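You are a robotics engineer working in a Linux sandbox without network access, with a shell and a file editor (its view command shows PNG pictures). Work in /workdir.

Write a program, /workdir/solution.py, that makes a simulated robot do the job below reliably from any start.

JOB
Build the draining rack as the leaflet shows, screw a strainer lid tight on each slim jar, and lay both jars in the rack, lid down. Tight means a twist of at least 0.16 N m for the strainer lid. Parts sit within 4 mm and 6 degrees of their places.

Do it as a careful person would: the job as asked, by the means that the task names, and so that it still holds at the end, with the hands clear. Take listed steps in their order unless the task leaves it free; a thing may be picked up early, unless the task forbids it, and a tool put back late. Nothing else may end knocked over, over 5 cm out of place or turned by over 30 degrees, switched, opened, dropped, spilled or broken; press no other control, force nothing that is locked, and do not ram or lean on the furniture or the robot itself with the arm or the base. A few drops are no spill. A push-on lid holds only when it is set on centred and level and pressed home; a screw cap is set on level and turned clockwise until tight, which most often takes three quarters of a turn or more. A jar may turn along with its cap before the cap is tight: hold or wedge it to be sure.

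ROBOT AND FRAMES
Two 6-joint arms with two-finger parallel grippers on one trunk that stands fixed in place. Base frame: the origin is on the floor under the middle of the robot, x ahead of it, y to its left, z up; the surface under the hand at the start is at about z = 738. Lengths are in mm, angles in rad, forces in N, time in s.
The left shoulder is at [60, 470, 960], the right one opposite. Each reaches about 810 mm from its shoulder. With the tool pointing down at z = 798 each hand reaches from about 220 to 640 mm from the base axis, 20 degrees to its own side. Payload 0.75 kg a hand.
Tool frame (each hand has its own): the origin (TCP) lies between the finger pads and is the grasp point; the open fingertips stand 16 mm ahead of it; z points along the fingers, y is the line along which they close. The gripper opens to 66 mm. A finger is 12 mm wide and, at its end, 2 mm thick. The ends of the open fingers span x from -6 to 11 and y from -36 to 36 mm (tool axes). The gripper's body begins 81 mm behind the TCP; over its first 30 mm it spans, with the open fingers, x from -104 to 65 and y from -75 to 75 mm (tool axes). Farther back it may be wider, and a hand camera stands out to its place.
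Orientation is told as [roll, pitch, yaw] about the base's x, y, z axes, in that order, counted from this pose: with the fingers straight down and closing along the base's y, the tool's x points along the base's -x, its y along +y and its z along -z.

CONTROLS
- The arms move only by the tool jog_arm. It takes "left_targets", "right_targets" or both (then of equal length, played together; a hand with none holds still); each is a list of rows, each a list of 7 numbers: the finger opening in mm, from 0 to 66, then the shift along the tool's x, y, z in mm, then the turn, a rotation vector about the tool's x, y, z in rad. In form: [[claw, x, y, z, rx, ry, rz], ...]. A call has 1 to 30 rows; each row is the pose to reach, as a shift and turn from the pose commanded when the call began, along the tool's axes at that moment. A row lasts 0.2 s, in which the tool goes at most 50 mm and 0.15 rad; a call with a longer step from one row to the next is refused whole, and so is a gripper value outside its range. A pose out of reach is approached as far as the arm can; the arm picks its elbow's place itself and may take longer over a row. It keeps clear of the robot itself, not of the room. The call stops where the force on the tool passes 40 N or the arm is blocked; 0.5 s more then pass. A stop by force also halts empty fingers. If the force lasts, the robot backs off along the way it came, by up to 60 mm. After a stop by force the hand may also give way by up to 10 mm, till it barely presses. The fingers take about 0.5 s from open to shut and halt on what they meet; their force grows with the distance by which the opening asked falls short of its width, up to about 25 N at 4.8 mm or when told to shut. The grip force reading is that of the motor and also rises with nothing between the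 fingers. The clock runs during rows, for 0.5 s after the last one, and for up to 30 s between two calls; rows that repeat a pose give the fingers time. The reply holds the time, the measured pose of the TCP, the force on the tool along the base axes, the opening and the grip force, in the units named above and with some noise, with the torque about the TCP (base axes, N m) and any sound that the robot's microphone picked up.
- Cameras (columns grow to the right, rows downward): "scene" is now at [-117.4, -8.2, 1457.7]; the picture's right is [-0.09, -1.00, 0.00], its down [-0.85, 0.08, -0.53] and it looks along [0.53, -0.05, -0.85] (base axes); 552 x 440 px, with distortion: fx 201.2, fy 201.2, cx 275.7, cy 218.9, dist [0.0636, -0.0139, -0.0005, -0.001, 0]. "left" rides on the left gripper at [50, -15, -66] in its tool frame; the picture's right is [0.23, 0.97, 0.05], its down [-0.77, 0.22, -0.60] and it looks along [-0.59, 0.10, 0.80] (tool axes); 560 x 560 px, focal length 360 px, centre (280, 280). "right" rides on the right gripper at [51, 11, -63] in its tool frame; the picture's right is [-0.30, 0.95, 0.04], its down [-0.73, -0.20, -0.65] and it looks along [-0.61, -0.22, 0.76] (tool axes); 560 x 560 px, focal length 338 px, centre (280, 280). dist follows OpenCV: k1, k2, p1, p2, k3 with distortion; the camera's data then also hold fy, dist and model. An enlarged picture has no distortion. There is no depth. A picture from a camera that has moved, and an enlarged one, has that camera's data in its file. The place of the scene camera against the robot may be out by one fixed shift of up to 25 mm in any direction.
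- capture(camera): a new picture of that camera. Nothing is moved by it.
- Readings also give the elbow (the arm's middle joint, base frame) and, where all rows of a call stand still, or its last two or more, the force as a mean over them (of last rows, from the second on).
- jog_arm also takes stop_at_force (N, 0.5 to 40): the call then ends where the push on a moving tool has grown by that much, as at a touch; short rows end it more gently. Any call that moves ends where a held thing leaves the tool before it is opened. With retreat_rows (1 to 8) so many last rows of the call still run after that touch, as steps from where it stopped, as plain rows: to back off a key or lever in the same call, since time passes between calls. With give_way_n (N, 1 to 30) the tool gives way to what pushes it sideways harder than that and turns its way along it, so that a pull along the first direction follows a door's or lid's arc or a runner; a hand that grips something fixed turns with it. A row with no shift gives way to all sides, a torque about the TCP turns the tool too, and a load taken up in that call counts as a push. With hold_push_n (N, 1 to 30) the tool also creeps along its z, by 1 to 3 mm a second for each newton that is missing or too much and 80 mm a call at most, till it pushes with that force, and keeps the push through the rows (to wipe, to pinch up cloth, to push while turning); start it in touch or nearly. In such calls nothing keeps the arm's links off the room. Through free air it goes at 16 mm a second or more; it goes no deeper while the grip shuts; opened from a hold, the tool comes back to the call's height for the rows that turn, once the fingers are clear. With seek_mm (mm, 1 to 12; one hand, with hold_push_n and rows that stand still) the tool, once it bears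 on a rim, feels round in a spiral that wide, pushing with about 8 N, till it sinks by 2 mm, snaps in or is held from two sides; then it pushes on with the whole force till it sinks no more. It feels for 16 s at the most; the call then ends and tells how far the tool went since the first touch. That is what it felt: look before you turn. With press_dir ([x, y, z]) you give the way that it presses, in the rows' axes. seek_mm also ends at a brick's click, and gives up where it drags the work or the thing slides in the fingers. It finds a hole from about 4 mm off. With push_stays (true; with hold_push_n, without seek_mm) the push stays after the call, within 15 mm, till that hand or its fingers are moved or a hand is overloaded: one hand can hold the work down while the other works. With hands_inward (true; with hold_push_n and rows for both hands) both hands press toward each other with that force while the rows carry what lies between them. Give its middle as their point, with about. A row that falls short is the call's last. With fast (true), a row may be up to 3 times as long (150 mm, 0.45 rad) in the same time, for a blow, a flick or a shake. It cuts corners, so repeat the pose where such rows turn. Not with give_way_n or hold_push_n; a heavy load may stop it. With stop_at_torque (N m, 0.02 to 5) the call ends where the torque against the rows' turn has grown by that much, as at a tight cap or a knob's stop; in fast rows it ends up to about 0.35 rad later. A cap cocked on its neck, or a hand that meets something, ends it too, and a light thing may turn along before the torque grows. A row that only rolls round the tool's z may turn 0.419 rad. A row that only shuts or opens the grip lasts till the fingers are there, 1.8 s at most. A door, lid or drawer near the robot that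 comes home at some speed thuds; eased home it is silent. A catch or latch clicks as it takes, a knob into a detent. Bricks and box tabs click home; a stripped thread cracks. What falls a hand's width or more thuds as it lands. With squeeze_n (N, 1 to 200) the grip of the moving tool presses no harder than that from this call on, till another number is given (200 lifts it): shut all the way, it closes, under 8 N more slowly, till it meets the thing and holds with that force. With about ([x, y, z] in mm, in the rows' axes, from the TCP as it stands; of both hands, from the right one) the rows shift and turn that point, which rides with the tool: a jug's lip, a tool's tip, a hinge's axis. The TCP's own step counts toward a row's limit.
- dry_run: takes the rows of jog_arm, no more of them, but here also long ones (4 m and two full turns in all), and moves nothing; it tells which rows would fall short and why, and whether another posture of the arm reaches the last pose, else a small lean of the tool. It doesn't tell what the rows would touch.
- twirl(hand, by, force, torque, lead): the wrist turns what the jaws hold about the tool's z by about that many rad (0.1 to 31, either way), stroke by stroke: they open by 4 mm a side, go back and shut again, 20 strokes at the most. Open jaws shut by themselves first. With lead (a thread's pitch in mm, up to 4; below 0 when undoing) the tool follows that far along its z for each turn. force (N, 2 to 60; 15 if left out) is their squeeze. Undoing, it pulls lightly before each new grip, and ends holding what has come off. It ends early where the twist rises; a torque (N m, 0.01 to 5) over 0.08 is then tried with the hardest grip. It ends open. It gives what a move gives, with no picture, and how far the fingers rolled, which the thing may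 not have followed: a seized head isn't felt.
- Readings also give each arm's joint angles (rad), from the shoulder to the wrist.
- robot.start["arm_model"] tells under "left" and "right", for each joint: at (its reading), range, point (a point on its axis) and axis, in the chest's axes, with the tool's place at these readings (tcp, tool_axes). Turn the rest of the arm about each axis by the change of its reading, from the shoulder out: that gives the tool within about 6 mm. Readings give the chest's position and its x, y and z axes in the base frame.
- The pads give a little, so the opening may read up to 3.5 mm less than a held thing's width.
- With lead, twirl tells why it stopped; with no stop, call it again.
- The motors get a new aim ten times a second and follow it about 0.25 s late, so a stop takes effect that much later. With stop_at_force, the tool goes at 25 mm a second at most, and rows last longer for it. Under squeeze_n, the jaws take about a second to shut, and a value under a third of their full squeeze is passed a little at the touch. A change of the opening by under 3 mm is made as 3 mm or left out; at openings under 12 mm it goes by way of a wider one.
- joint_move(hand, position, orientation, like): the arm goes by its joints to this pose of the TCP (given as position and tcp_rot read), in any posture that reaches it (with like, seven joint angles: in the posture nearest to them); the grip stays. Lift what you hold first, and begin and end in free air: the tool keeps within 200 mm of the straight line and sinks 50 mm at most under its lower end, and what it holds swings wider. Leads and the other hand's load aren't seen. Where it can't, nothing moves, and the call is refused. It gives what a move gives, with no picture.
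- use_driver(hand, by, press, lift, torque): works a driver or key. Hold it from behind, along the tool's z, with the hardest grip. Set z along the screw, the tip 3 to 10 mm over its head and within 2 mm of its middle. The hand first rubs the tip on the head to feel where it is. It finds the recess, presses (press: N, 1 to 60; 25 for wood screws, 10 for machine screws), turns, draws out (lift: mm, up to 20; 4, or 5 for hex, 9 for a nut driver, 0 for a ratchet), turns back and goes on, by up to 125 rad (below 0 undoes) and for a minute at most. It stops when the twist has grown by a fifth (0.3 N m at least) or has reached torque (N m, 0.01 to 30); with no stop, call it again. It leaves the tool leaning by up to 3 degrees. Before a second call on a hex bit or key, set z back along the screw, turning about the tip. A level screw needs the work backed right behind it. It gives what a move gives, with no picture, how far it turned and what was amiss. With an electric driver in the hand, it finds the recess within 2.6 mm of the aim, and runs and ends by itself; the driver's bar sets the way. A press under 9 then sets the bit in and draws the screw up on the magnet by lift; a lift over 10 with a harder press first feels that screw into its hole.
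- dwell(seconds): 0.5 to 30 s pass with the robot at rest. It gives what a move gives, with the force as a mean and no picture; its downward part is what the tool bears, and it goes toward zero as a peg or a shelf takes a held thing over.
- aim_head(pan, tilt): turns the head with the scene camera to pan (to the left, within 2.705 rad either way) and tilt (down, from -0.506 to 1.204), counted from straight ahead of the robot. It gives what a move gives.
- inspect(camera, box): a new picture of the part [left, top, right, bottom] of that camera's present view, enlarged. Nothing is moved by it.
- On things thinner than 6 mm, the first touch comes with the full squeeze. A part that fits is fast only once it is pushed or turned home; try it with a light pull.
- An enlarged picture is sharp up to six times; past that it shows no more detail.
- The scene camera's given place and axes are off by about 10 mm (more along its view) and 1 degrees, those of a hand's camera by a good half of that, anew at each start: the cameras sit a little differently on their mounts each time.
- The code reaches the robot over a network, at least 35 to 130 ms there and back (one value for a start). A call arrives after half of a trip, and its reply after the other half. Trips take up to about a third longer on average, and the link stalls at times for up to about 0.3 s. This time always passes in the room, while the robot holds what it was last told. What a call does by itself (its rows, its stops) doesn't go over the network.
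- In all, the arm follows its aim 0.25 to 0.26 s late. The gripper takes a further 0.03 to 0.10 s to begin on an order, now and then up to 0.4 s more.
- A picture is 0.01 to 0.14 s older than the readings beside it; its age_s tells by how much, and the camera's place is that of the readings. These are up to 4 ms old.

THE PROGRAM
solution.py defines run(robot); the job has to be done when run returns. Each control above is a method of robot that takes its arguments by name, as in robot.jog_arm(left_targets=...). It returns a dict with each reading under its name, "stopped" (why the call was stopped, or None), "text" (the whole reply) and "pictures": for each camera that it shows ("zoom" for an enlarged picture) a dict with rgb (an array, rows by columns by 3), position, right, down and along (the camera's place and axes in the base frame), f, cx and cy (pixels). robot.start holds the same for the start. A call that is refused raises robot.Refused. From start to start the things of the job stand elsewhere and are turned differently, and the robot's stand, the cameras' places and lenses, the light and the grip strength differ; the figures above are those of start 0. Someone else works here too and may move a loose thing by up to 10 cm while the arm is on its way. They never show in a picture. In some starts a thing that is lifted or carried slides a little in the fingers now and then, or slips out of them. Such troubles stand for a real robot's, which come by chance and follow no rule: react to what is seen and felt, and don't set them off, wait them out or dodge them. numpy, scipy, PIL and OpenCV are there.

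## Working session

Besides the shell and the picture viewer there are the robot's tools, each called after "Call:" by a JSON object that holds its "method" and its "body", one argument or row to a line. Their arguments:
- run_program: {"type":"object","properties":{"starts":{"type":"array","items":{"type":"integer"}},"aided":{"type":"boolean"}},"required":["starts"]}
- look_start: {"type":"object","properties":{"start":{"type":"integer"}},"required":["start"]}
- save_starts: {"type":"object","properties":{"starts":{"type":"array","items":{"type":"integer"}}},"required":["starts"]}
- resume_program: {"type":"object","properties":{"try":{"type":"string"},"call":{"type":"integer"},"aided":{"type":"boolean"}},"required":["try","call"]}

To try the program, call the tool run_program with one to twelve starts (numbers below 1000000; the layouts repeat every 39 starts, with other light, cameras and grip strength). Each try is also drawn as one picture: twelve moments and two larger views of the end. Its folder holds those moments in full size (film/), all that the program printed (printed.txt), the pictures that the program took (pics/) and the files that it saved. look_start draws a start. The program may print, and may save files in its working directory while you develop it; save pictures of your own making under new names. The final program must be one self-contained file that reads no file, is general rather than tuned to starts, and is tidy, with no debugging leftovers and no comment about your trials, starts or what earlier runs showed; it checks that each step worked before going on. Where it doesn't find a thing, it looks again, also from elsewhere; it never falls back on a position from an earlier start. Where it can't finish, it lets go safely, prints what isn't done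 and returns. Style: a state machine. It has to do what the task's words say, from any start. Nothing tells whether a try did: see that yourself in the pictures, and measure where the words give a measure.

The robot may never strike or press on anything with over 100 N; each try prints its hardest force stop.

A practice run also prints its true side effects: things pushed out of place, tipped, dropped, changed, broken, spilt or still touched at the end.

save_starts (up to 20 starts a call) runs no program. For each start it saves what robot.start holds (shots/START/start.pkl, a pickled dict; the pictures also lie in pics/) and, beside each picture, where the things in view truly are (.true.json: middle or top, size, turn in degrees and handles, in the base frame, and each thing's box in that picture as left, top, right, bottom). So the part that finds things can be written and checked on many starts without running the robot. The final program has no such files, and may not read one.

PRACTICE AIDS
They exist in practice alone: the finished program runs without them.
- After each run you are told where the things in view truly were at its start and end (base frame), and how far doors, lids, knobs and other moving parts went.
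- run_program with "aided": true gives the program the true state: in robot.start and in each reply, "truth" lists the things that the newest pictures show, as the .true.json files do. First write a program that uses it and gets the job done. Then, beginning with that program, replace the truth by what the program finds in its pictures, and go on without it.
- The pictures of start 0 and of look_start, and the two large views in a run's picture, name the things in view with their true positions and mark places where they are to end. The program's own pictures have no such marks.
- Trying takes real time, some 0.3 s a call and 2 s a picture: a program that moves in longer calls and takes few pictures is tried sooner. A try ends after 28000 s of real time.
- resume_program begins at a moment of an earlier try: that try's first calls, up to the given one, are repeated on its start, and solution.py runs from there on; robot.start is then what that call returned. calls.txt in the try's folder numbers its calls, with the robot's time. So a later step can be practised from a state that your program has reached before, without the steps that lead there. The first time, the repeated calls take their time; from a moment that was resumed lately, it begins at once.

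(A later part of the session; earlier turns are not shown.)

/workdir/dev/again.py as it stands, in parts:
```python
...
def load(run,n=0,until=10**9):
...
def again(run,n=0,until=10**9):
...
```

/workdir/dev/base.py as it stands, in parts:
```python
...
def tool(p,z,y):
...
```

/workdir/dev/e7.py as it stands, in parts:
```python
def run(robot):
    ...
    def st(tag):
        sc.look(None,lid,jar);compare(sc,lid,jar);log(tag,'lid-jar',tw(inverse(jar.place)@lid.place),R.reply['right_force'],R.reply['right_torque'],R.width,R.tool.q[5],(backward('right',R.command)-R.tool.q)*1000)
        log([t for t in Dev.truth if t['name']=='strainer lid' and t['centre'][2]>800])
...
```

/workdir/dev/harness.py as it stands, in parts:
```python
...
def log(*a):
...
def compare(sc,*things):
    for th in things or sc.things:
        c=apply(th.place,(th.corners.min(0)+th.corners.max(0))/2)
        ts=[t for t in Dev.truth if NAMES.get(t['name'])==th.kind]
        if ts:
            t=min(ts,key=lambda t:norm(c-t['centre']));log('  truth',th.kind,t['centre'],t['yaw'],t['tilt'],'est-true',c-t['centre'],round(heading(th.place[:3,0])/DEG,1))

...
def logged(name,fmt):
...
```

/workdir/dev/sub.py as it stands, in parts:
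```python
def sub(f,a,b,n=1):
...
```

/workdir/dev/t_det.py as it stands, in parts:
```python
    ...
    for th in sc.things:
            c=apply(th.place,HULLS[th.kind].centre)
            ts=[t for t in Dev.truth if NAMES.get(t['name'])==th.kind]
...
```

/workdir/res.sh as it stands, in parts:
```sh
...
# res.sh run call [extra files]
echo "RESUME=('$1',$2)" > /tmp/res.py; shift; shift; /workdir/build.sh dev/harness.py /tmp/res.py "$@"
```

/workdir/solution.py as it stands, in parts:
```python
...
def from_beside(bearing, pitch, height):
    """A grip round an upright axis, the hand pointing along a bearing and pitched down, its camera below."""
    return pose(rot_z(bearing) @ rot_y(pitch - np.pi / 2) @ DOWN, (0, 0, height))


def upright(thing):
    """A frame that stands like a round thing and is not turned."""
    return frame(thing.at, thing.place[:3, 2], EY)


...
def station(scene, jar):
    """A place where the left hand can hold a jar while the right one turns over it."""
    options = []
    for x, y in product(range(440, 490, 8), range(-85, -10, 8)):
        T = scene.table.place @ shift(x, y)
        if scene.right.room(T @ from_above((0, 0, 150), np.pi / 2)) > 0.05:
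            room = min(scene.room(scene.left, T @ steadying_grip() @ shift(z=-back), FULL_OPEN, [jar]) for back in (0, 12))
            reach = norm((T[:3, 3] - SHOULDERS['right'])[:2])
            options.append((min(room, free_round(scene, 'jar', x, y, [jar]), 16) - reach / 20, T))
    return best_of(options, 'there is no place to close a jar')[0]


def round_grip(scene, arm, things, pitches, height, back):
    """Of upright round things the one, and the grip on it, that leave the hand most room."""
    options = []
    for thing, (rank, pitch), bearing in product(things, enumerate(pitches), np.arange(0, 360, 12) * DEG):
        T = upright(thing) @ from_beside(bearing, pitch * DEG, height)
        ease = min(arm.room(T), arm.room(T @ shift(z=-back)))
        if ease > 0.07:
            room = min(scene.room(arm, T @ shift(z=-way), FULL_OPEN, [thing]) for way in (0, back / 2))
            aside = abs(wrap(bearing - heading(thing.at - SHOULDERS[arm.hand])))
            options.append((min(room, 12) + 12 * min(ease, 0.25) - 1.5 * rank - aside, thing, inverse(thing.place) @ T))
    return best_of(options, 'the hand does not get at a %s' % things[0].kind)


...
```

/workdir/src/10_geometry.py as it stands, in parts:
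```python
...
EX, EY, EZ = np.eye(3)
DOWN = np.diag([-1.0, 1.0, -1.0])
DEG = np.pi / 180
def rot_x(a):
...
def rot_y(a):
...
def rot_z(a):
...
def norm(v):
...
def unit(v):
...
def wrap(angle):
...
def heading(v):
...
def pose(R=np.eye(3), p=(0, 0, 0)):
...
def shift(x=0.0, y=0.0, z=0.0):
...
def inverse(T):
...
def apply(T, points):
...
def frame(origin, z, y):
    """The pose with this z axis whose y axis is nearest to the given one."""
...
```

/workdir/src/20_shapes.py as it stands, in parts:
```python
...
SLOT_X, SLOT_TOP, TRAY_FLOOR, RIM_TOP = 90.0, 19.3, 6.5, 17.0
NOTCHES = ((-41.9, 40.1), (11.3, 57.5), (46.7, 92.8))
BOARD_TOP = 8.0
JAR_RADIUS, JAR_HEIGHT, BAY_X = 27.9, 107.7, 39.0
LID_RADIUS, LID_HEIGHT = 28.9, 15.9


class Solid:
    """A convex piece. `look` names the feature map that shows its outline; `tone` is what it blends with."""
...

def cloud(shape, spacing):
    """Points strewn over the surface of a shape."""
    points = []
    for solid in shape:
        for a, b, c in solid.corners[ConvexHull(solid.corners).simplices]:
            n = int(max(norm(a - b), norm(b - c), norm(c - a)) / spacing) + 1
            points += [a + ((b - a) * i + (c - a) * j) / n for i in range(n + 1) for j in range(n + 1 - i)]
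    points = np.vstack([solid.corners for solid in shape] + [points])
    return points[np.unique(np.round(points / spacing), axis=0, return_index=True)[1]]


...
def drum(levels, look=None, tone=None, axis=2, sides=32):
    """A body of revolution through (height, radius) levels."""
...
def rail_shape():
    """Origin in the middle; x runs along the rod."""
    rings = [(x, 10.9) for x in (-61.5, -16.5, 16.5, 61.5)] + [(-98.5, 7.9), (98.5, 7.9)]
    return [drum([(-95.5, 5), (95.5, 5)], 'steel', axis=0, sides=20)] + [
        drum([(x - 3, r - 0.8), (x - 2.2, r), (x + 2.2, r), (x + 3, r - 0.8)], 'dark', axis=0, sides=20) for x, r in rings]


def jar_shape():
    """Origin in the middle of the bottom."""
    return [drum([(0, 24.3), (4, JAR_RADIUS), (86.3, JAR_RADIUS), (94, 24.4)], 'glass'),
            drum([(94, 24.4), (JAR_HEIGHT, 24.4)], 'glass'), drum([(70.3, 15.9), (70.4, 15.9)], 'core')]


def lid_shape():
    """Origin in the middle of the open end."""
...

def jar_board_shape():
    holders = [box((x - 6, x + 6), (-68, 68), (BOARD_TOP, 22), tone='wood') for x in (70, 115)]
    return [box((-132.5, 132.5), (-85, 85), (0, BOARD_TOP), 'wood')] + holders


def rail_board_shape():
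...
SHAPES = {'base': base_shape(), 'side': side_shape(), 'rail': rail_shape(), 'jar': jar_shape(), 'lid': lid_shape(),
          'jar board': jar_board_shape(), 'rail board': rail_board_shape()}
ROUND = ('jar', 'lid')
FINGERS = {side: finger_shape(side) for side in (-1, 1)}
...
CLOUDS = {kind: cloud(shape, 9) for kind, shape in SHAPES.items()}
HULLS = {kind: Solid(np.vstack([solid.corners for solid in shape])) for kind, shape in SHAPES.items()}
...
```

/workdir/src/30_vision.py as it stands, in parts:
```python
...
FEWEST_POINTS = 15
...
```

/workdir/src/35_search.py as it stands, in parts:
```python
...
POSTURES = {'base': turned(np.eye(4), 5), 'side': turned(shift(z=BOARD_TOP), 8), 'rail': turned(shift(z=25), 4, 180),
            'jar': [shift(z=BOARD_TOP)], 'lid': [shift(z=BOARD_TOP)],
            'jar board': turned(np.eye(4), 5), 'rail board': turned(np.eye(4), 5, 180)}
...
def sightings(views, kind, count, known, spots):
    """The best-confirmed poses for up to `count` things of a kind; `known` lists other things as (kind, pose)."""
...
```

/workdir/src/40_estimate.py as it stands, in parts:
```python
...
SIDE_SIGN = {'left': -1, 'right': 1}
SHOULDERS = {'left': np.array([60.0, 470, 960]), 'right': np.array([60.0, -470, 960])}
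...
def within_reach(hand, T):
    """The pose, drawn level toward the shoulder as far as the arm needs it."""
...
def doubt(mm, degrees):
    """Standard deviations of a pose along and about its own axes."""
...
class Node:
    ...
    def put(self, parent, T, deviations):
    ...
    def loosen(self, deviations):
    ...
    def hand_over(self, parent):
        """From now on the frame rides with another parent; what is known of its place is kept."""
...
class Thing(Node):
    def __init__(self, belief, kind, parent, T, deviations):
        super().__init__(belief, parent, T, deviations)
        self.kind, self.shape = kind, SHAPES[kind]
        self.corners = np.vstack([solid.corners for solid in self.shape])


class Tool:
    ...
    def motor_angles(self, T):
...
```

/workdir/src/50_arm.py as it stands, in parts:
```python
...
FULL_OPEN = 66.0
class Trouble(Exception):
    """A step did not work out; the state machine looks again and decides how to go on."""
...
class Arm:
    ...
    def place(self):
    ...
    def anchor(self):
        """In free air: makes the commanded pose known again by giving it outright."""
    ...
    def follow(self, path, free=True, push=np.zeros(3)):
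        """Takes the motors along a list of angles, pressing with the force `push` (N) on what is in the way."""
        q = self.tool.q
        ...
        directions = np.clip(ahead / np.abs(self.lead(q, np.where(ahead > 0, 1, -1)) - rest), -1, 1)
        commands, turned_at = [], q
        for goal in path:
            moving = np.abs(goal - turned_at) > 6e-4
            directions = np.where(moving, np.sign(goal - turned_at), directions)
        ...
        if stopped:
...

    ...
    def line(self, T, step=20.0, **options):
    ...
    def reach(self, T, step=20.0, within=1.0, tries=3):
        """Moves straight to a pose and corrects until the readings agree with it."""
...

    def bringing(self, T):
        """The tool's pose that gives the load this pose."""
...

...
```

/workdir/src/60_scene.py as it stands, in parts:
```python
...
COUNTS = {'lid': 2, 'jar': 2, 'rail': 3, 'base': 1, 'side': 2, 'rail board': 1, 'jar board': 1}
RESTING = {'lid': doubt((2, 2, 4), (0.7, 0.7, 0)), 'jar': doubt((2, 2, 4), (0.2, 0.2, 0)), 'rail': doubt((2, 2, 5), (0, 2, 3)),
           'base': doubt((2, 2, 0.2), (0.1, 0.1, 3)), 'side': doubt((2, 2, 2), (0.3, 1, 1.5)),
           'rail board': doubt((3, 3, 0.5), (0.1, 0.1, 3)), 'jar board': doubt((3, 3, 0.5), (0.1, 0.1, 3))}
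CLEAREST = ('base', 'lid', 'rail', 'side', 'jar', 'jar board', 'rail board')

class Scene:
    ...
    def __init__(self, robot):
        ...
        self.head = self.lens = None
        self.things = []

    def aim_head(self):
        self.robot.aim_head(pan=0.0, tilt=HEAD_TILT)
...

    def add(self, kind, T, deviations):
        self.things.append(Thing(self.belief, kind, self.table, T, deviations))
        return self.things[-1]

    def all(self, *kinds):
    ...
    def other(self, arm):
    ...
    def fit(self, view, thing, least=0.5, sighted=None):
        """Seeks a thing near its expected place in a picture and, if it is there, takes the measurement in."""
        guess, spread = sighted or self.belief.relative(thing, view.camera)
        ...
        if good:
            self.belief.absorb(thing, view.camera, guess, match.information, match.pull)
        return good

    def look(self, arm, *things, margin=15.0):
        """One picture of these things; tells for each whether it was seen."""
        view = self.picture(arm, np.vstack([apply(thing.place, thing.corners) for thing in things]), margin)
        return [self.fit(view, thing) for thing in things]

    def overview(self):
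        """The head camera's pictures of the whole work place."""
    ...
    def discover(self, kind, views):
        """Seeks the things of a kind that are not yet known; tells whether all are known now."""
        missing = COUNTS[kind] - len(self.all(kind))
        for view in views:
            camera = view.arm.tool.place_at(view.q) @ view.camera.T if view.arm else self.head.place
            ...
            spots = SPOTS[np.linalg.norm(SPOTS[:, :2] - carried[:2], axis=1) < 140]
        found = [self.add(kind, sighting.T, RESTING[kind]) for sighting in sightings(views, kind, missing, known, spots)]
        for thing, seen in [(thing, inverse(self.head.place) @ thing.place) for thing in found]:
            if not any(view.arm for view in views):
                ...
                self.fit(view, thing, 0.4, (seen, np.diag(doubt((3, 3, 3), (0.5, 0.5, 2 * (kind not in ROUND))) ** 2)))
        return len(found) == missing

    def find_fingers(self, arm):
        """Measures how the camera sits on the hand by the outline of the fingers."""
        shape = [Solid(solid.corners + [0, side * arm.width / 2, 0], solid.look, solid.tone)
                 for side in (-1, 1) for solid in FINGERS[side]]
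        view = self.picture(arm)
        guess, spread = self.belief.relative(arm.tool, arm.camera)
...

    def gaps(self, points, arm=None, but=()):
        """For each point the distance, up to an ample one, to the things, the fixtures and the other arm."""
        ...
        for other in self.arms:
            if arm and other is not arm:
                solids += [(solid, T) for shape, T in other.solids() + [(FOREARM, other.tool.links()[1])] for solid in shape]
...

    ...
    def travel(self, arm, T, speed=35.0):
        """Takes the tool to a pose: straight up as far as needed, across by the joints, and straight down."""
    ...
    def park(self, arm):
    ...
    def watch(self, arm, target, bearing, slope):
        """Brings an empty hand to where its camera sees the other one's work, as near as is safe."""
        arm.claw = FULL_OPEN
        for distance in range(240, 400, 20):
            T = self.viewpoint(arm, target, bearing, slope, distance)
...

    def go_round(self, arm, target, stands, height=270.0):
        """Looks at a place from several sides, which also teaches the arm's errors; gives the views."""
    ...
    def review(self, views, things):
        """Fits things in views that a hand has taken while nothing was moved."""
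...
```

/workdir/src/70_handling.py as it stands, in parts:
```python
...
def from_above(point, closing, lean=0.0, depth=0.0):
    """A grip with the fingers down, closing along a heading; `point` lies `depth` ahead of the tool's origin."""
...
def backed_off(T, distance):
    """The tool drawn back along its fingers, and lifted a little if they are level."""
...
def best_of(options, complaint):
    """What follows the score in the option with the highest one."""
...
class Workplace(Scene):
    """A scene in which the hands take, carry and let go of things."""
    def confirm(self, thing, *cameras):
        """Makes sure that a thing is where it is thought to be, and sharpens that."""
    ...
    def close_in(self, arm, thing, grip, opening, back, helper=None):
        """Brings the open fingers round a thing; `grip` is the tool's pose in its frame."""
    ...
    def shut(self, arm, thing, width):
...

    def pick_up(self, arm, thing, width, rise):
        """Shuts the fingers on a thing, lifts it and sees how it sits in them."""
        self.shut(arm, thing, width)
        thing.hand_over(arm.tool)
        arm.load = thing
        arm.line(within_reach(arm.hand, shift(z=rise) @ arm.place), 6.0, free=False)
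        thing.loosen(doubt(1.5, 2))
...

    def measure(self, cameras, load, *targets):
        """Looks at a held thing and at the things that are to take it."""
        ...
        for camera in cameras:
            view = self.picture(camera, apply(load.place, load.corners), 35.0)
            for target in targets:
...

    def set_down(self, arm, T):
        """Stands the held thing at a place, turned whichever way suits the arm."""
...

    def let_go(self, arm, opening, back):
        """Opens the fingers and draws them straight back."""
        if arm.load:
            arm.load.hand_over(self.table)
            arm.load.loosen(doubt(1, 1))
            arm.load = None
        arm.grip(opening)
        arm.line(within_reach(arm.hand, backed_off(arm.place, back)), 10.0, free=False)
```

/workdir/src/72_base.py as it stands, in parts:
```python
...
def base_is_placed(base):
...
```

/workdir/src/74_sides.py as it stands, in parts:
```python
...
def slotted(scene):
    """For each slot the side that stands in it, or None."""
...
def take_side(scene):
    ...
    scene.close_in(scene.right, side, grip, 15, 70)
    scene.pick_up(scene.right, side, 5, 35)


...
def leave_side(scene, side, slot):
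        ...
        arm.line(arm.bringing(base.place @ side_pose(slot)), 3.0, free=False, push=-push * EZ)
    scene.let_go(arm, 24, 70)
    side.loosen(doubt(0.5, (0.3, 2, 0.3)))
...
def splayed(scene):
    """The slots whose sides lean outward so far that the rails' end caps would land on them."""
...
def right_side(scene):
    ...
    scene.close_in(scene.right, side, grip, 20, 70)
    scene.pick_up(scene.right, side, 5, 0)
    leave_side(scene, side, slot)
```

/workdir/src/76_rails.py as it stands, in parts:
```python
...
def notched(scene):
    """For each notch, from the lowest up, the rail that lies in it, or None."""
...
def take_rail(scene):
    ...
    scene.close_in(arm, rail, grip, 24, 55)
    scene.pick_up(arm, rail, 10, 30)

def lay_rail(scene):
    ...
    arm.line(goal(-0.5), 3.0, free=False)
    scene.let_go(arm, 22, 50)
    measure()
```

```bash
cd /workdir && cat > /tmp/ed.py <<'E'
from sub import sub
# shapes
sub('src/20_shapes.py',"LID_RADIUS, LID_HEIGHT = 28.9, 15.9\n","LID_RADIUS, LID_HEIGHT = 28.9, 15.9\nLID_LOOSE, LID_TIGHT = 101.5, 96.1  # heights of the lid's open end over the jar's bottom\nROD_RADIUS, RING_RADIUS = 5.0, 10.9\n")
sub('src/20_shapes.py',"[(x, 10.9) for x in","[(x, RING_RADIUS) for x in")
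sub('src/20_shapes.py',"drum([(-95.5, 5), (95.5, 5)], 'steel'","drum([(-95.5, ROD_RADIUS), (95.5, ROD_RADIUS)], 'steel'")
sub('src/20_shapes.py','''    """Origin in the middle of the bottom."""
    return [drum([(0, 24.3), (4, JAR_RADIUS), (86.3, JAR_RADIUS), (94, 24.4)], 'glass'),
''','''    """Body, sprouts, neck and the top of the sprouts' core; origin in the middle of the bottom."""
    return [drum([(0, 24.3), (4, JAR_RADIUS), (86.3, JAR_RADIUS), (94, 24.4)], 'glass'), drum([(4, 22), (69.5, 22)]),
''')
sub('src/20_shapes.py','''def jar_board_shape():''','''def closed_jar_shape():
    return jar_shape()[:2] + moved(lid_shape(), shift(z=LID_TIGHT))


def jar_board_shape():''')
sub('src/20_shapes.py','''def cloud(shape, spacing):''','''def moved(shape, T):
    return [Solid(apply(T, solid.corners), solid.look, solid.tone) for solid in shape]


def cloud(shape, spacing):''')
sub('src/20_shapes.py',"""          'jar board': jar_board_shape(), 'rail board': rail_board_shape()}
ROUND = ('jar', 'lid')""","""          'closed jar': closed_jar_shape(), 'jar board': jar_board_shape(), 'rail board': rail_board_shape()}
ROUND = ('jar', 'lid', 'closed jar')
WIDTHS = {'side': 5.0, 'rail': 2 * ROD_RADIUS, 'jar': 2 * JAR_RADIUS, 'lid': 2 * LID_RADIUS, 'closed jar': 2 * JAR_RADIUS}
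WEIGHTS = {'side': 0.2, 'rail': 0.2, 'jar': 0.8, 'lid': 0.1, 'closed jar': 0.9}""")
sub('src/40_estimate.py','''    def __init__(self, belief, kind, parent, T, deviations):
        super().__init__(belief, parent, T, deviations)
        self.kind, self.shape = kind, SHAPES[kind]
        self.corners = np.vstack([solid.corners for solid in self.shape])
''','''    def __init__(self, belief, kind):
        super().__init__(belief, None, np.eye(4), np.zeros(6))
        self.kind = kind

    @property
    def shape(self):
        return SHAPES[self.kind]

    @property
    def corners(self):
        return apply(self.place, HULLS[self.kind].corners)
''')
sub('src/50_arm.py','''        commands, turned_at = [], q
''','''        commands, turned_at = [], q
        push = push + (WEIGHTS[self.load.kind] if self.load else 0) * EZ
''')
sub('src/60_scene.py',"""           'rail board': doubt((3, 3, 0.5), (0.1, 0.1, 3)), 'jar board': doubt((3, 3, 0.5), (0.1, 0.1, 3))}
CLEAREST = ('base', 'lid', 'rail', 'side', 'jar',""","""           'closed jar': doubt((2, 2, 2), (0.5, 0.5, 0)),
           'rail board': doubt((3, 3, 0.5), (0.1, 0.1, 3)), 'jar board': doubt((3, 3, 0.5), (0.1, 0.1, 3))}
CLEAREST = ('base', 'lid', 'rail', 'side', 'closed jar', 'jar',""")
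sub('src/60_scene.py',"""        self.things = []
""","""        self.things = []
        self.missing = [Thing(self.belief, kind) for kind, count in COUNTS.items() for _ in range(count)]
""")
sub('src/60_scene.py',"""    def add(self, kind, T, deviations):
        self.things.append(Thing(self.belief, kind, self.table, T, deviations))
        return self.things[-1]
""","""    def lose(self, thing):
        self.things.remove(thing)
        self.missing.append(thing)
""")
sub('src/60_scene.py',"np.vstack([apply(thing.place, thing.corners) for thing in things])","np.vstack([thing.corners for thing in things])")
sub('src/60_scene.py',"""        missing = COUNTS[kind] - len(self.all(kind))
""","""        missing = [thing for thing in self.missing if thing.kind == kind]
        if not missing:
            return True
""")
sub('src/60_scene.py',"""        found = [self.add(kind, sighting.T, RESTING[kind]) for sighting in sightings(views, kind, missing, known, spots)]
""","""        for thing, sighting in zip(missing, sightings(views, kind, len(missing), known, spots)):
            thing.put(self.table, sighting.T, RESTING[kind])
            self.missing.remove(thing)
            self.things.append(thing)
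        found = [thing for thing in missing if thing in self.things]
""")
sub('src/60_scene.py',"return len(found) == missing","return found == missing")
sub('src/60_scene.py',"""        shape = [Solid(solid.corners + [0, side * arm.width / 2, 0], solid.look, solid.tone)
                 for side in (-1, 1) for solid in FINGERS[side]]
""","""        shape = moved(FINGERS[-1], shift(y=-arm.width / 2)) + moved(FINGERS[1], shift(y=arm.width / 2))
""")
sub('src/60_scene.py','''        """Seeks a thing near its expected place in a picture and, if it is there, takes the measurement in."""''','''        """Seeks a thing near its expected place and takes the measurement in; gives None if it is hidden."""''')
sub('src/60_scene.py',"""match.information, match.pull)
        return good""","""match.information, match.pull)
        return good if good or len(match.outline) > 2 * FEWEST_POINTS else None""")
sub('src/60_scene.py',"""        arm.claw = FULL_OPEN
        for distance in range(240""","""        arm.claw = 0.0 if arm.load else FULL_OPEN
        for distance in range(240""")
sub('src/60_scene.py',"Brings an empty hand to","Brings a hand to")
sub('src/35_search.py',"'jar': [shift(z=BOARD_TOP)], 'lid': [shift(z=BOARD_TOP)],","'jar': [shift(z=BOARD_TOP)], 'lid': [shift(z=BOARD_TOP)], 'closed jar': [np.eye(4)],")
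sub('src/70_handling.py',"apply(load.place, load.corners)","load.corners")
sub('src/70_handling.py','''    def pick_up(self, arm, thing, width, rise):
        """Shuts the fingers on a thing, lifts it and sees how it sits in them."""
        self.shut(arm, thing, width)
        thing.hand_over(arm.tool)
        arm.load = thing
''','''    def pick_up(self, arm, thing, rise):
        """Shuts the fingers on a thing, lifts it and sees how it sits in them."""
        self.shut(arm, thing, WIDTHS[thing.kind])
        arm.take_over(thing)
''')
sub('src/50_arm.py','''    def bringing(self, T):''','''    def take_over(self, thing):
        thing.hand_over(self.tool)
        self.load = thing

    def bringing(self, T):''')
sub('src/70_handling.py','''    def let_go(self, arm, opening, back):
        """Opens the fingers and draws them straight back."""
        if arm.load:
            arm.load.hand_over(self.table)
            arm.load.loosen(doubt(1, 1))
            arm.load = None
        arm.grip(opening)
        arm.line(within_reach(arm.hand, backed_off(arm.place, back)), 10.0, free=False)
''','''    def let_go(self, arm, opening, back=0.0, up=0.0, onto=None):
        """Opens the fingers and draws them back, or up, past the sides of what they held."""
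        if arm.load:
            arm.load.hand_over(onto or self.table)
            arm.load.loosen(doubt(1, 1))
            arm.load = None
        arm.grip(opening)
        across = arm.place[:3, 1]
        clear = shift(*up * unit(EZ - across[2] * across)) @ backed_off(arm.place, back)
        arm.line(within_reach(arm.hand, clear), 10.0, free=False)
''')
sub('src/74_sides.py',"scene.pick_up(scene.right, side, 5, 35)","scene.pick_up(scene.right, side, 35)")
sub('src/74_sides.py',"scene.pick_up(scene.right, side, 5, 0)","scene.pick_up(scene.right, side, 0)")
sub('src/74_sides.py',"scene.let_go(arm, 24, 70)","scene.let_go(arm, 24, 70, onto=base)")
sub('src/76_rails.py',"scene.pick_up(arm, rail, 10, 30)","scene.pick_up(arm, rail, 30)")
sub('src/76_rails.py',"scene.let_go(arm, 22, 50)","scene.let_go(arm, 22, 50, onto=base)")
sub('dev/harness.py',"c=apply(th.place,(th.corners.min(0)+th.corners.max(0))/2)","c=apply(th.place,HULLS[th.kind].centre)")
E
./py /tmp/ed.py
cat > src/78_jars.py <<'E'
# ---------------------------------------------------------------- screwing the lids on

HOLD_HEIGHT = 77.0
STATIONS = [(x, y) for x in range(440, 490, 8) for y in range(-85, -10, 8)]
STROKE = 140 * DEG
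RISING, FIRM, TIGHT = 0.115, 0.26, 0.36  # torque readings (N m), which include up to 0.08 of the wrist's friction


def from_beside(bearing, pitch, height):
    """A grip round an upright axis, the hand pointing along a bearing and pitched down, its camera below."""
    return pose(rot_z(bearing) @ rot_y(pitch - np.pi / 2) @ DOWN, (0, 0, height))


STEADYING = from_beside(-90 * DEG, 2.5 * DEG, HOLD_HEIGHT) @ shift(z=-2)


def upright(thing):
    """A frame that stands like a round thing and is not turned."""
    return frame(thing.at, thing.place[:3, 2], EY)


def standing_room(scene, jar, T):
    return scene.gaps(apply(T, CLOUDS[jar.kind]), but=[jar]).min()


def station_merit(scene, jar, T):
    """How well the left hand can hold a jar that stands there while the right one turns over it."""
    if scene.right.room(T @ from_above((0, 0, 150), np.pi / 2)) < 0.03 or scene.left.room(T @ STEADYING) < 0.05:
        return -np.inf
    rooms = [scene.room(scene.left, T @ STEADYING @ shift(z=-back), FULL_OPEN, [jar, scene.right]) for back in (0, 12)]
    return min(*rooms, standing_room(scene, jar, T), 16)


def stationed(scene):
    """The open jars that stand where they can be closed."""
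    return [jar for jar in scene.all('jar') if station_merit(scene, jar, upright(jar)) > 4]


def round_grips(scene, arm, thing, T, pitches, height, back):
    """Rated grips on a round thing that stands upright in the frame T."""
    options = []
    for (rank, pitch), bearing in product(enumerate(pitches), np.arange(0, 360, 12) * DEG):
        grip = T @ from_beside(bearing, pitch * DEG, height)
        ease = min(arm.room(grip), arm.room(backed_off(grip, back)))
        if ease > 0.07:
            room = min(scene.room(arm, backed_off(grip, way), FULL_OPEN, [thing], False) for way in (0, back / 2))
            aside = abs(wrap(bearing - heading(T[:3, 3] - SHOULDERS[arm.hand])))
            options.append((min(room, 12) + 12 * min(ease, 0.25) - 1.5 * rank - aside, thing, inverse(thing.place) @ grip))
    return options


def best_round_grip(scene, things, *manner):
    options = [option for thing in things for option in round_grips(scene, scene.right, thing, upright(thing), *manner)]
    return best_of(options, 'the hand does not get at a %s' % things[0].kind)


def take_jar(scene):
    scene.park(scene.left)
    jar, grip = best_round_grip(scene, scene.all('jar'), (70, 60, 80, 50), HOLD_HEIGHT, 70)
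    scene.close_in(scene.right, jar, grip, FULL_OPEN, 70)
    scene.pick_up(scene.right, jar, 12)


def stand_jar(scene):
    places = [scene.table.place @ shift(x, y) for x, y in STATIONS]
    options = [(station_merit(scene, scene.right.load, T) - norm(T[:3, 3] - SHOULDERS['right']) / 20, T) for T in places]
    scene.set_down(scene.right, *best_of(options, 'there is no place to close a jar'))
    scene.let_go(scene.right, FULL_OPEN, 70)


def hold_jar(scene):
    arm, jar = scene.left, stationed(scene)[0]
    scene.watch(scene.right, jar.at + 60 * EZ, 75 * DEG, 45 * DEG)
    scene.close_in(arm, jar, inverse(jar.place) @ upright(jar) @ STEADYING, FULL_OPEN, 55, scene.right)
    scene.shut(arm, jar, WIDTHS['jar'])
    jar.loosen(doubt((1.5, 1.5, 0.1), (0.3, 0.3, 0)))
    scene.confirm(jar, scene.right, None)
    arm.take_over(jar)


def sits_on(lid, jar):
    T = inverse(jar.place) @ lid.place
    return norm(T[:2, 3]) < 4 and LID_TIGHT - 4 < T[2, 3] < LID_LOOSE + 2.5 and T[2, 2] > np.cos(5 * DEG)


def take_lid(scene):
    begun = [lid for lid in scene.all('lid') if sits_on(lid, scene.left.load)]
    lid, grip = best_round_grip(scene, begun or scene.all('lid'), (90,), 18.5, 50)
    scene.close_in(scene.right, lid, grip @ shift(x=-3), FULL_OPEN, 50)
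    scene.pick_up(scene.right, lid, 0 if begun else 30)


def over_jar(scene, height, roll, aside=(0, 0)):
    """The right tool's pose that has the lid at a height over the held jar's bottom, with this roll of the wrist."""
    arm, over = scene.right, scene.left.load.place @ shift(*aside, height)
    return arm.bringing(over @ pose(rot_z(arm.tool.motor_angles(arm.bringing(over))[5] - roll)))


def set_lid(scene):
    arm, lid, cameras = scene.right, scene.right.load, (scene.left, None, scene.right)
    scene.travel(arm, over_jar(scene, JAR_HEIGHT + 20, -STROKE))
    scene.measure(cameras, lid)
    for aside in ((0, 0), (2, 0), (-1, 1.7), (-1, -1.7)):
        arm.reach(over_jar(scene, JAR_HEIGHT + 6, -STROKE, aside), 4.0, tries=2)
        scene.measure(cameras, lid)
        arm.line(over_jar(scene, LID_LOOSE - 0.5, -STROKE, aside), 2.0, free=False, push=-2 * EZ)
        scene.measure(cameras, lid)
        if sits_on(lid, scene.left.load):
            return
    raise Trouble('the lid does not go onto the neck')


def grip_lid_anew(scene):
    """Opens the fingers, rolls the wrist back for another stroke and shuts them again."""
    arm, lid = scene.right, scene.right.load
    height = apply(inverse(scene.left.load.place), lid.at)[2]
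    way_back = [over_jar(scene, height, roll) for roll in np.linspace(arm.tool.q[5], -STROKE, 36)]
    arm.line(way_back[0], 25.0, free=False)
    arm.grip(FULL_OPEN)
    arm.follow([arm.tool.motor_angles(T) for T in way_back], free=False)
    scene.shut(arm, lid, WIDTHS['lid'])
    lid.loosen(doubt(1.5, 0.5))
    scene.measure((scene.left, arm), lid)


def screw_lid(scene):
    """Turns the lid clockwise step by step, in short steps once the twist rises, until it is tight."""
    arm, lid, jar = scene.right, scene.right.load, scene.left.load
    twists, turned = [0.0], 0.0
    while twists[-1] < TIGHT and sum(twist > FIRM for twist in twists) < 5:
        if turned > 1300 * DEG:
            raise Trouble('the lid does not get tight')
        if arm.tool.q[5] > STROKE:
            grip_lid_anew(scene)
        step = (5 if twists[-1] > RISING or max(twists) > 0.2 else 20) * DEG
        arm.line(over_jar(scene, LID_TIGHT + 1, arm.tool.q[5] + step), 25.0, free=False, push=-2 * EZ)
        twists.append(arm.reply['right_torque'][2])
        turned += step
    arm.line(over_jar(scene, LID_TIGHT, arm.tool.q[5] - 2 * DEG), 25.0, free=False)
    jar.loosen(doubt((2, 2, 0), 0))
    scene.measure((scene.left, None, arm), lid)
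    if apply(inverse(jar.place), lid.at)[2] > LID_TIGHT + 3:
        raise Trouble('the lid jams before it is down')
    join(scene, jar, lid)


def join(scene, jar, lid):
    """Makes one thing of a jar and its lid; the right hand keeps the first one, the left hand the second."""
    keeper = scene.left if scene.all('closed jar') else scene.right
    scene.things.remove(lid)
    jar.kind = 'closed jar'
    jar.put(keeper.tool, inverse(keeper.place) @ lid.place @ shift(z=-LID_TIGHT), doubt(1, (0.7, 0.7, 0)))
    keeper.load, scene.other(keeper).load = jar, None
    scene.let_go(scene.other(keeper), FULL_OPEN, 50)


# ---------------------------------------------------------------- laying the jars in the rack

BAYS = (BAY_X, -BAY_X)
SIDEWAYS = ((2.5, 10, 18), HOLD_HEIGHT, 55)
JAR_AXIS = np.array([(0, 0, 20.0), (0, 0, 105.0)])


def bay_pose(bay):
    """A closed jar's pose on the base: lying on the upper two rails, its lid against the rings of the lowest."""
    R = rot_x(135 * DEG)
    low, middle = [R.T @ (bay, y, z + TRAY_FLOOR) for y, z in NOTCHES[:2]]
    return pose(R) @ shift(bay, middle[1] + ROD_RADIUS + JAR_RADIUS, low[2] - RING_RADIUS - LID_TIGHT - LID_HEIGHT)


def bay_offsets(jar, base, bay):
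    """How far two points of the jar's axis are from their places in a bay."""
    return apply(inverse(base.place @ bay_pose(bay)) @ jar.place, JAR_AXIS) - JAR_AXIS


def bedded(scene):
    """For each bay the jar that lies in it, or None."""
    return {bay: next((jar for jar in scene.all('closed jar') if np.abs(bay_offsets(jar, scene.base, bay)).max() < 4), None)
            for bay in BAYS}


def put_jar_aside(scene):
    """Stands the first closed jar where the right hand can later take it from the side."""
    arm, jar, options = scene.right, scene.right.load, []
    for x, y in product((310, 340, 370), (-230, -260, -290)):
        T = scene.table.place @ shift(x, y)
        merit = max([option[0] for option in round_grips(scene, arm, jar, T, *SIDEWAYS)], default=-np.inf)
        options.append((merit + standing_room(scene, jar, T) - norm(T[:3, 3] - jar.at) / 50, T))
    scene.set_down(arm, *best_of(options, 'there is no place to put the jar aside'))
    scene.let_go(arm, FULL_OPEN, 40)


def take_closed_jar(scene):
    scene.park(scene.left)
    standing_jars = [jar for jar in scene.all('closed jar') if jar not in bedded(scene).values()]
    jar, grip = best_round_grip(scene, standing_jars, *SIDEWAYS)
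    scene.close_in(scene.right, jar, grip @ shift(z=-2), FULL_OPEN, 55)
    scene.pick_up(scene.right, jar, 15)


def lay_jar(scene):
    arm, options = scene.left if scene.left.load else scene.right, []
    helper, jar, base = scene.other(arm), arm.load, scene.base
    free = [bay for bay, lying in bedded(scene).items() if lying in (None, jar)]
    scene.park(helper)
    for (rank, bay), spin in product(enumerate(free), np.arange(0, 360, 3) * DEG):
        lie = bay_pose(bay) @ pose(rot_z(spin))
        T = arm.bringing(base.place @ lie)
        ease = min(arm.room(T), arm.room(shift(z=40) @ T))
        if T[2, 2] < -0.3 and ease > 0:
            options.append((min(scene.room(arm, T, FULL_OPEN, loaded=False), 6) + 30 * min(ease, 0.1) - 5 * rank, bay, lie))
    bay, lie = best_of(options, 'the hand does not get at the bays')

    def move(height, step):
        arm.line(arm.bringing(base.place @ shift(z=height) @ lie), step, free=False)
        scene.measure((helper, None, arm), jar, base)
        return bay_offsets(jar, base, bay)

    scene.travel(arm, arm.bringing(base.place @ shift(z=35) @ lie), 25.0)
    scene.watch(helper, apply(base.place @ lie, JAR_AXIS[1]), 95 * DEG * SIDE_SIGN[helper.hand], 40 * DEG)
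    jar.loosen(doubt(1.5, 2))
    scene.measure((helper, None, arm), jar, base)
    for height in (18, 8, -1):
        move(height, 3.0)
    if bedded(scene)[bay] is not jar:
        raise Trouble('the jar does not go down into its bay')
    scene.let_go(arm, FULL_OPEN, up=70, onto=base)
    scene.measure((helper, None, arm), jar, base)


E
cat > src/90_job.py <<'E'
# ---------------------------------------------------------------- the job as a state machine

class Job:
    def __init__(self, robot):
        self.robot, self.scene = robot, Workplace(robot)

    def survey(self):
        scene = self.scene
        for arm in scene.arms:
            arm.anchor()
            scene.park(arm)
        scene.aim_head()
        views = scene.overview()
        for kind in ('lid', 'jar', 'rail', 'base'):
            scene.discover(kind, views)
        for arm, kinds in ((scene.left, ['rail']), (scene.right, ['lid', 'jar'])):
            scene.park(scene.other(arm))
            scene.find_fingers(arm)
            scene.go_round(arm, scene.all('base')[0].at, ((0, 52), (-0.7, 44), (0.7, 58)))
            scene.go_round(arm, np.mean([thing.at for thing in scene.all(*kinds)], axis=0), ((1.7, 65), (0, 62), (-1.7, 65)))
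        for kind in ('rail board', 'jar board'):
            scene.discover(kind, views)
        middle = np.mean([thing.at for thing in scene.all('lid', 'jar')], axis=0)
        for board in scene.all('jar board'):
            if apply(inverse(board.place), middle)[0] > 0:
                board.T = board.T @ pose(rot_z(np.pi))
            middle = apply(board.place, (92, 0, 45))
        close = scene.go_round(scene.right, middle, ((-1, 60), (0.7, 55), (-0.2, 62)), 230.0)
        scene.discover('side', close + views[1:2])
        scene.review(close, scene.all('side'))
        return 'decide'

    def decide(self):
        scene = self.scene
        closed = scene.all('closed jar')
        if scene.right.load:
            return {'side': 'slot_side', 'jar': 'stand_jar',
                    'lid': 'screw_lid' if scene.left.load and sits_on(scene.right.load, scene.left.load) else 'set_lid',
                    'closed jar': 'lay_jar' if len(closed) == 2 else 'put_jar_aside'}[scene.right.load.kind]
        if scene.left.load:
            return {'rail': 'lay_rail', 'jar': 'take_lid', 'closed jar': 'lay_jar'}[scene.left.load.kind]
        if not any(slotted(scene).values()) and not base_is_placed(scene.base):
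            return 'draw_base'
        if not all(slotted(scene).values()):
            return 'take_side'
        if not all(notched(scene)):
            return 'right_side' if splayed(scene) else 'take_rail'
        if len(closed) < 2:
            return 'hold_jar' if stationed(scene) else 'take_jar'
        if not all(bedded(scene).values()):
            return 'take_closed_jar'
        for arm in scene.arms:
            scene.park(arm)
        return 'done'

    def run(self, state='survey'):
        while state != 'done':
            state = self.step(state)

    def step(self, state):
        if hasattr(self, state):
            return getattr(self, state)()
        globals()[state](self.scene)
        return 'decide'


def run(robot):
    Job(robot).run()
E
cat >> dev/harness.py <<'E'
logged('bay_offsets',lambda r,*a:(r.ravel(),))
_over=over_jar
def over_jar(scene,*a):
    if traceback.extract_stack(limit=2)[0].name in ('set_lid','screw_lid'):
        arm=scene.right;off=inverse(scene.left.load.place)@arm.load.place
        log('LID',off[:3,3],off[:2,2]/DEG,'M',arm.reply['right_torque'][2],arm.reply['left_torque'][2],'q6 %.0f'%(arm.tool.q[5]/DEG),arm.width)
    return _over(scene,*a)
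E
./py - <<'E'
from sub import sub
sub('src/60_scene.py',"            if arm and other is not arm:","            if arm and other is not arm and other not in but:")
E
./res.sh 015_start8 337
```

```text
(no output)
```

Call:
{"method": "resume_program", "body": {
  "try": "015_start8",
  "call": 337,
  "aided": true
}}

```text
start 8: the program ran to its end; ended at 903 s after 283 calls; force stops 0; side effects: none; picture: runs/018_start8/film.png
truly, at the start (base frame, mm): rack base middle [517.0, -23.0, 742.0], turned -99.0 degrees; rack rail middle [517.0, 237.0, 759.0], turned -1.0 degrees; rack rail middle [572.0, 236.0, 759.0], turned -1.0 degrees; rack rail middle [627.0, 236.0, 759.0], turned -1.0 degrees; rack side middle [577.0, -389.0, 792.0], turned 94.0 degrees; slim jar middle [606.0, -200.0, 794.0], turned -138.0 degrees; rack side middle [571.0, -421.0, 792.0], turned 91.0 degrees; slim jar middle [629.0, -307.0, 794.0], turned 150.0 degrees; strainer lid middle [506.0, -221.0, 748.0], turned 78.0 degrees; strainer lid middle [518.0, -331.0, 748.0], turned 152.0 degrees; jar board middle [570.0, -306.0, 743.0], turned -89.0 degrees
truly, at the end (base frame, mm): rack base middle [301.0, -49.0, 742.0], turned 90.0 degrees; rack rail middle [337.0, -50.0, 779.0], turned 0.0 degrees; rack rail middle [284.0, -49.0, 796.0], turned 0.0 degrees; rack rail middle [248.0, -49.0, 831.0], turned 180.0 degrees; rack side middle [295.0, -137.0, 790.0], turned 90.0 degrees; slim jar middle [293.0, -88.0, 832.0], turned 73.0 degrees; rack side middle [296.0, 41.0, 790.0], turned 90.0 degrees; slim jar middle [293.0, -12.0, 832.0], turned -57.0 degrees; strainer lid middle [328.0, -88.0, 797.0], turned 128.0 degrees; strainer lid middle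 [329.0, -12.0, 797.0], turned -129.0 degrees; jar board middle [570.0, -306.0, 743.0], turned -89.0 degrees; rail board middle [571.0, 236.0, 746.0], turned -91.0 degrees
```

View /workdir/runs/018_start8/film.png

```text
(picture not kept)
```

```bash
cd /workdir && grep -v match runs/018_start8/log.txt | cut -c1-130; cat runs/018_start8/printed.txt
```

```text
[337 0s/0] STATE decide
[337 0s/0] STATE take_jar
[351 471s/18] STATE decide
[351 471s/18] STATE stand_jar
[357 483s/28] STATE decide
[357 483s/28] STATE hold_jar
[373 504s/45] STATE decide
[373 504s/45] STATE take_lid
[389 520s/66] STATE decide
[389 520s/66] STATE set_lid
[389 520s/66] LID [  52.46 -150.37   38.86] [-0.63 -1.55] M -0.03 -0.13 q6 6 56.8
[394 530s/79] LID [  0.22   0.3  127.18] [-0.87 -0.38] M -0.02 -0.03 q6 -140 56.8
[400 535s/87] LID [ -0.51  -1.04 112.7 ] [-0.04 -0.06] M -0.02 -0.05 q6 -140 56.8
[404 538s/92] STATE decide
[404 538s/92] STATE screw_lid
[404 538s/92] LID [  0.16   0.11 101.34] [ 0.14 -0.17] M 0.04 -0.07 q6 -140 56.8
[405 540s/95] LID [  0.24  -0.06 100.88] [ 0.04 -0.13] M 0.05 -0.1 q6 -121 56.8
[406 543s/98] LID [  0.17   0.02 100.55] [-0.09 -0.08] M 0.1 -0.12 q6 -101 56.8
[407 545s/101] LID [  0.63   0.18 100.26] [-0.16  0.09] M 0.07 -0.08 q6 -82 56.8
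[408 548s/104] LID [  1.     0.49 100.03] [ 0.02 -0.05] M 0.05 -0.09 q6 -62 56.8
[409 550s/107] LID [ 0.37 -0.02 99.84] [-0.02  0.04] M 0.02 -0.11 q6 -42 56.8
[410 552s/110] LID [ 0.64  0.06 99.35] [-0.18 -0.02] M 0.04 -0.06 q6 -22 56.8
[411 555s/113] LID [ 0.46  0.03 99.25] [-0.11 -0.03] M 0.04 -0.06 q6 -2 56.8
[412 557s/116] LID [ 0.27 -0.26 98.95] [-0.03  0.03] M 0.08 -0.05 q6 18 56.8
[413 560s/119] LID [ 0.94  0.38 98.55] [-0.16 -0.05] M 0.07 -0.09 q6 37 56.8
[414 562s/122] LID [ 0.53 -0.12 98.35] [0.06 0.13] M 0.03 -0.01 q6 57 56.8
[415 564s/126] LID [ 0.04 -0.05 97.96] [-0.24 -0.22] M 0.04 -0.06 q6 77 56.8
[416 566s/129] LID [ 0.35  0.14 97.75] [-0.05 -0.01] M 0.07 -0.09 q6 96 56.8
[417 569s/131] LID [ 0.47  0.26 97.84] [-0.05  0.03] M 0.05 0.0 q6 116 56.8
[418 571s/133] LID [ 0.32  0.   97.45] [-0.08 -0.02] M 0.05 -0.04 q6 135 56.8
[427 594s/157] LID [ 0.42  0.39 97.78] [-0.19 -0.48] M -0.03 -0.05 q6 -140 57.1
[428 596s/160] LID [ 0.86  0.81 97.63] [ 0.02 -0.  ] M 0.01 0.02 q6 -120 57.1
[429 599s/163] LID [-0.58 -0.55 97.48] [ 0.04 -0.01] M 0.07 -0.01 q6 -100 57.1
[430 601s/166] LID [-0.61 -0.66 97.29] [0.14 0.16] M 0.04 -0.01 q6 -80 57.1
[431 603s/168] LID [ 0.45  0.34 97.28] [ 0.23 -0.05] M 0.03 0.0 q6 -60 57.1
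[432 606s/171] LID [-0.19 -0.31 97.02] [-0.12  0.07] M 0.06 -0.03 q6 -40 57.1
[433 608s/174] LID [-0.32 -0.52 96.91] [0.06 0.13] M 0.06 -0.06 q6 -21 57.1
[434 610s/176] LID [ 0.61  0.46 96.41] [-0.04 -0.1 ] M 0.19 -0.17 q6 -2 57.1
[435 612s/178] LID [ 0.29  0.11 96.12] [-0.04  0.08] M 0.21 -0.21 q6 2 57.1
[436 613s/179] LID [ 0.03  0.03 96.11] [0.1  0.06] M 0.3 -0.2 q6 5 57.1
[437 614s/181] LID [-0.38  0.01 96.02] [-0.15 -0.05] M 0.33 -0.24 q6 8 57.1
[438 615s/182] LID [-1.4   0.19 96.42] [0.17 0.26] M 0.29 -0.25 q6 11 57.1
[439 616s/184] LID [-1.58  0.32 96.32] [0.16 0.25] M 0.31 -0.24 q6 14 57.1
[440 618s/186] LID [-1.56  0.36 96.32] [0.17 0.19] M 0.36 -0.22 q6 17 57.1
[446 623s/193] STATE decide
[446 623s/193] STATE put_jar_aside
[453 642s/214] STATE decide
[453 642s/214] STATE take_jar
[467 660s/229] STATE decide
[467 660s/229] STATE stand_jar
[473 672s/240] STATE decide
[473 672s/240] STATE hold_jar
[488 692s/256] STATE decide
[488 692s/256] STATE take_lid
[501 705s/273] STATE decide
[501 705s/273] STATE set_lid
[501 705s/273] LID [  65.75 -258.38   39.87] [-1.01 -1.12] M 0.01 -0.14 q6 7 56.1
[506 715s/288] LID [  0.76   0.13 128.83] [-0.76 -0.58] M -0.03 -0.1 q6 -140 56.1
[512 720s/295] LID [  0.74  -0.01 113.51] [-0.28 -0.01] M 0.01 -0.1 q6 -140 56.1
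[516 723s/301] STATE decide
[516 723s/301] STATE screw_lid
[516 723s/301] LID [  0.34   0.21 101.41] [-0.06 -0.03] M 0.03 -0.15 q6 -140 56.1
[517 726s/304] LID [ -0.     0.08 100.96] [ 0.02 -0.16] M 0.05 -0.07 q6 -121 56.1
[518 728s/308] LID [  0.21   0.21 100.73] [-0.09  0.01] M 0.06 -0.12 q6 -101 56.1
[519 730s/311] LID [  1.36   0.85 100.64] [-0.32 -0.15] M 0.06 -0.15 q6 -81 56.1
[520 733s/314] LID [  1.34   0.92 100.32] [-0.27 -0.27] M 0.06 -0.05 q6 -61 56.1
[521 735s/317] LID [  0.98   0.56 100.12] [-0.41 -0.28] M 0.05 0.0 q6 -41 56.1
[522 738s/320] LID [  1.21   0.7  100.  ] [-0.22 -0.3 ] M 0.06 -0.07 q6 -21 56.1
[523 740s/323] LID [ 1.17  0.75 99.4 ] [-0.39 -0.31] M 0.03 -0.02 q6 -2 56.1
[524 742s/325] LID [ 1.04  0.79 99.49] [-0.31 -0.19] M 0.05 -0.02 q6 18 56.1
[525 745s/329] LID [ 0.86  0.46 99.09] [-0.15 -0.31] M 0.08 -0.01 q6 37 56.0
[526 747s/332] LID [ 0.66  0.62 98.69] [-0.23 -0.19] M 0.05 -0.05 q6 57 55.9
[527 749s/336] LID [ 0.75  0.91 98.49] [-0.26 -0.29] M 0.09 -0.05 q6 76 55.9
[528 752s/339] LID [-0.19  0.07 98.38] [-0.01 -0.19] M 0.03 -0.03 q6 95 55.9
[529 754s/342] LID [-0.05  0.31 98.08] [-0.07 -0.05] M 0.09 -0.11 q6 114 55.9
[530 756s/346] LID [-0.2   0.4  97.88] [-0.04  0.05] M 0.06 -0.03 q6 134 55.9
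[539 779s/375] LID [ 0.26  0.21 98.36] [-0.01 -0.52] M -0.02 0.01 q6 -140 57.0
[540 782s/379] LID [ 0.37  0.59 97.8 ] [ 0.03 -0.12] M 0.0 -0.03 q6 -120 57.0
[541 784s/382] LID [ 0.44  0.55 97.67] [ 0.05 -0.12] M 0.05 -0.03 q6 -100 57.0
[542 786s/385] LID [ 0.38  0.43 97.37] [-0.04  0.01] M 0.05 0.01 q6 -79 57.0
[543 789s/388] LID [ 0.41  0.33 97.16] [ 0.01 -0.01] M 0.05 -0.01 q6 -59 57.0
[544 791s/391] LID [ 0.46  0.35 96.96] [-0.07  0.03] M 0.07 -0.04 q6 -39 57.0
[545 794s/394] LID [ 0.38  0.21 96.65] [0.02 0.08] M 0.03 -0.07 q6 -19 57.0
[546 796s/397] LID [-0.37 -0.22 96.45] [-0.12  0.02] M 0.23 -0.13 q6 -0 57.0
[547 797s/399] LID [-0.15 -0.05 96.46] [0.14 0.27] M 0.22 -0.16 q6 4 57.0
[548 798s/400] LID [-0.52 -0.13 96.35] [-0.06  0.11] M 0.3 -0.18 q6 7 57.0
[549 799s/402] LID [-0.37 -0.09 96.35] [0.04 0.12] M 0.3 -0.27 q6 10 57.0
[550 800s/403] LID [-0.46 -0.07 96.35] [-0.01  0.17] M 0.39 -0.29 q6 13 57.0
[556 806s/411] STATE decide
[556 806s/411] STATE lay_jar
[567 831s/442] BAY_OFFSETS [ -1.    10.96 -10.19  -1.52  11.24 -10.2 ]
[571 834s/447] BAY_OFFSETS [ 0.69  3.08 -3.37 -0.    2.4  -3.38]
[575 836s/452] BAY_OFFSETS [ 2.04 -1.23  1.01  1.38 -2.24  1.  ]
[580 841s/457] STATE decide
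[580 841s/457] STATE take_closed_jar
[595 862s/476] STATE decide
[595 862s/476] STATE lay_jar
[605 883s/504] BAY_OFFSETS [ -0.62  12.18 -12.65  -0.2   11.61 -12.65]
[609 886s/509] BAY_OFFSETS [-0.44  5.4  -5.71 -0.32  4.47 -5.71]
[613 889s/515] BAY_OFFSETS [ 0.16 -1.34  0.85  0.08 -1.85  0.85]
[618 894s/520] STATE decide
[620 903s/526] END closed jar [254.82 -10.22 870.3 ] 83.3
[620 903s/526] END closed jar [255.44 -86.64 869.05] -81.6
[620 903s/526] END rail [249.48 -47.2  830.61] 90.1
[620 903s/526] END rail [283.84 -47.13 794.96] 90.1
[620 903s/526] END rail [337.51 -48.2  778.36] 90.0
[620 903s/526] END base [295.49 -47.2  731.52] 90.0
[620 903s/526] END rail board [572.42 238.71 731.67] 89.4
[620 903s/526] END jar board [ 571.52 -305.87  731.69] -89.2
[620 903s/526] END side [295.64  42.71 737.51] 90.1
[620 903s/526] END side [ 295.16 -136.88  737.34] 89.7
```

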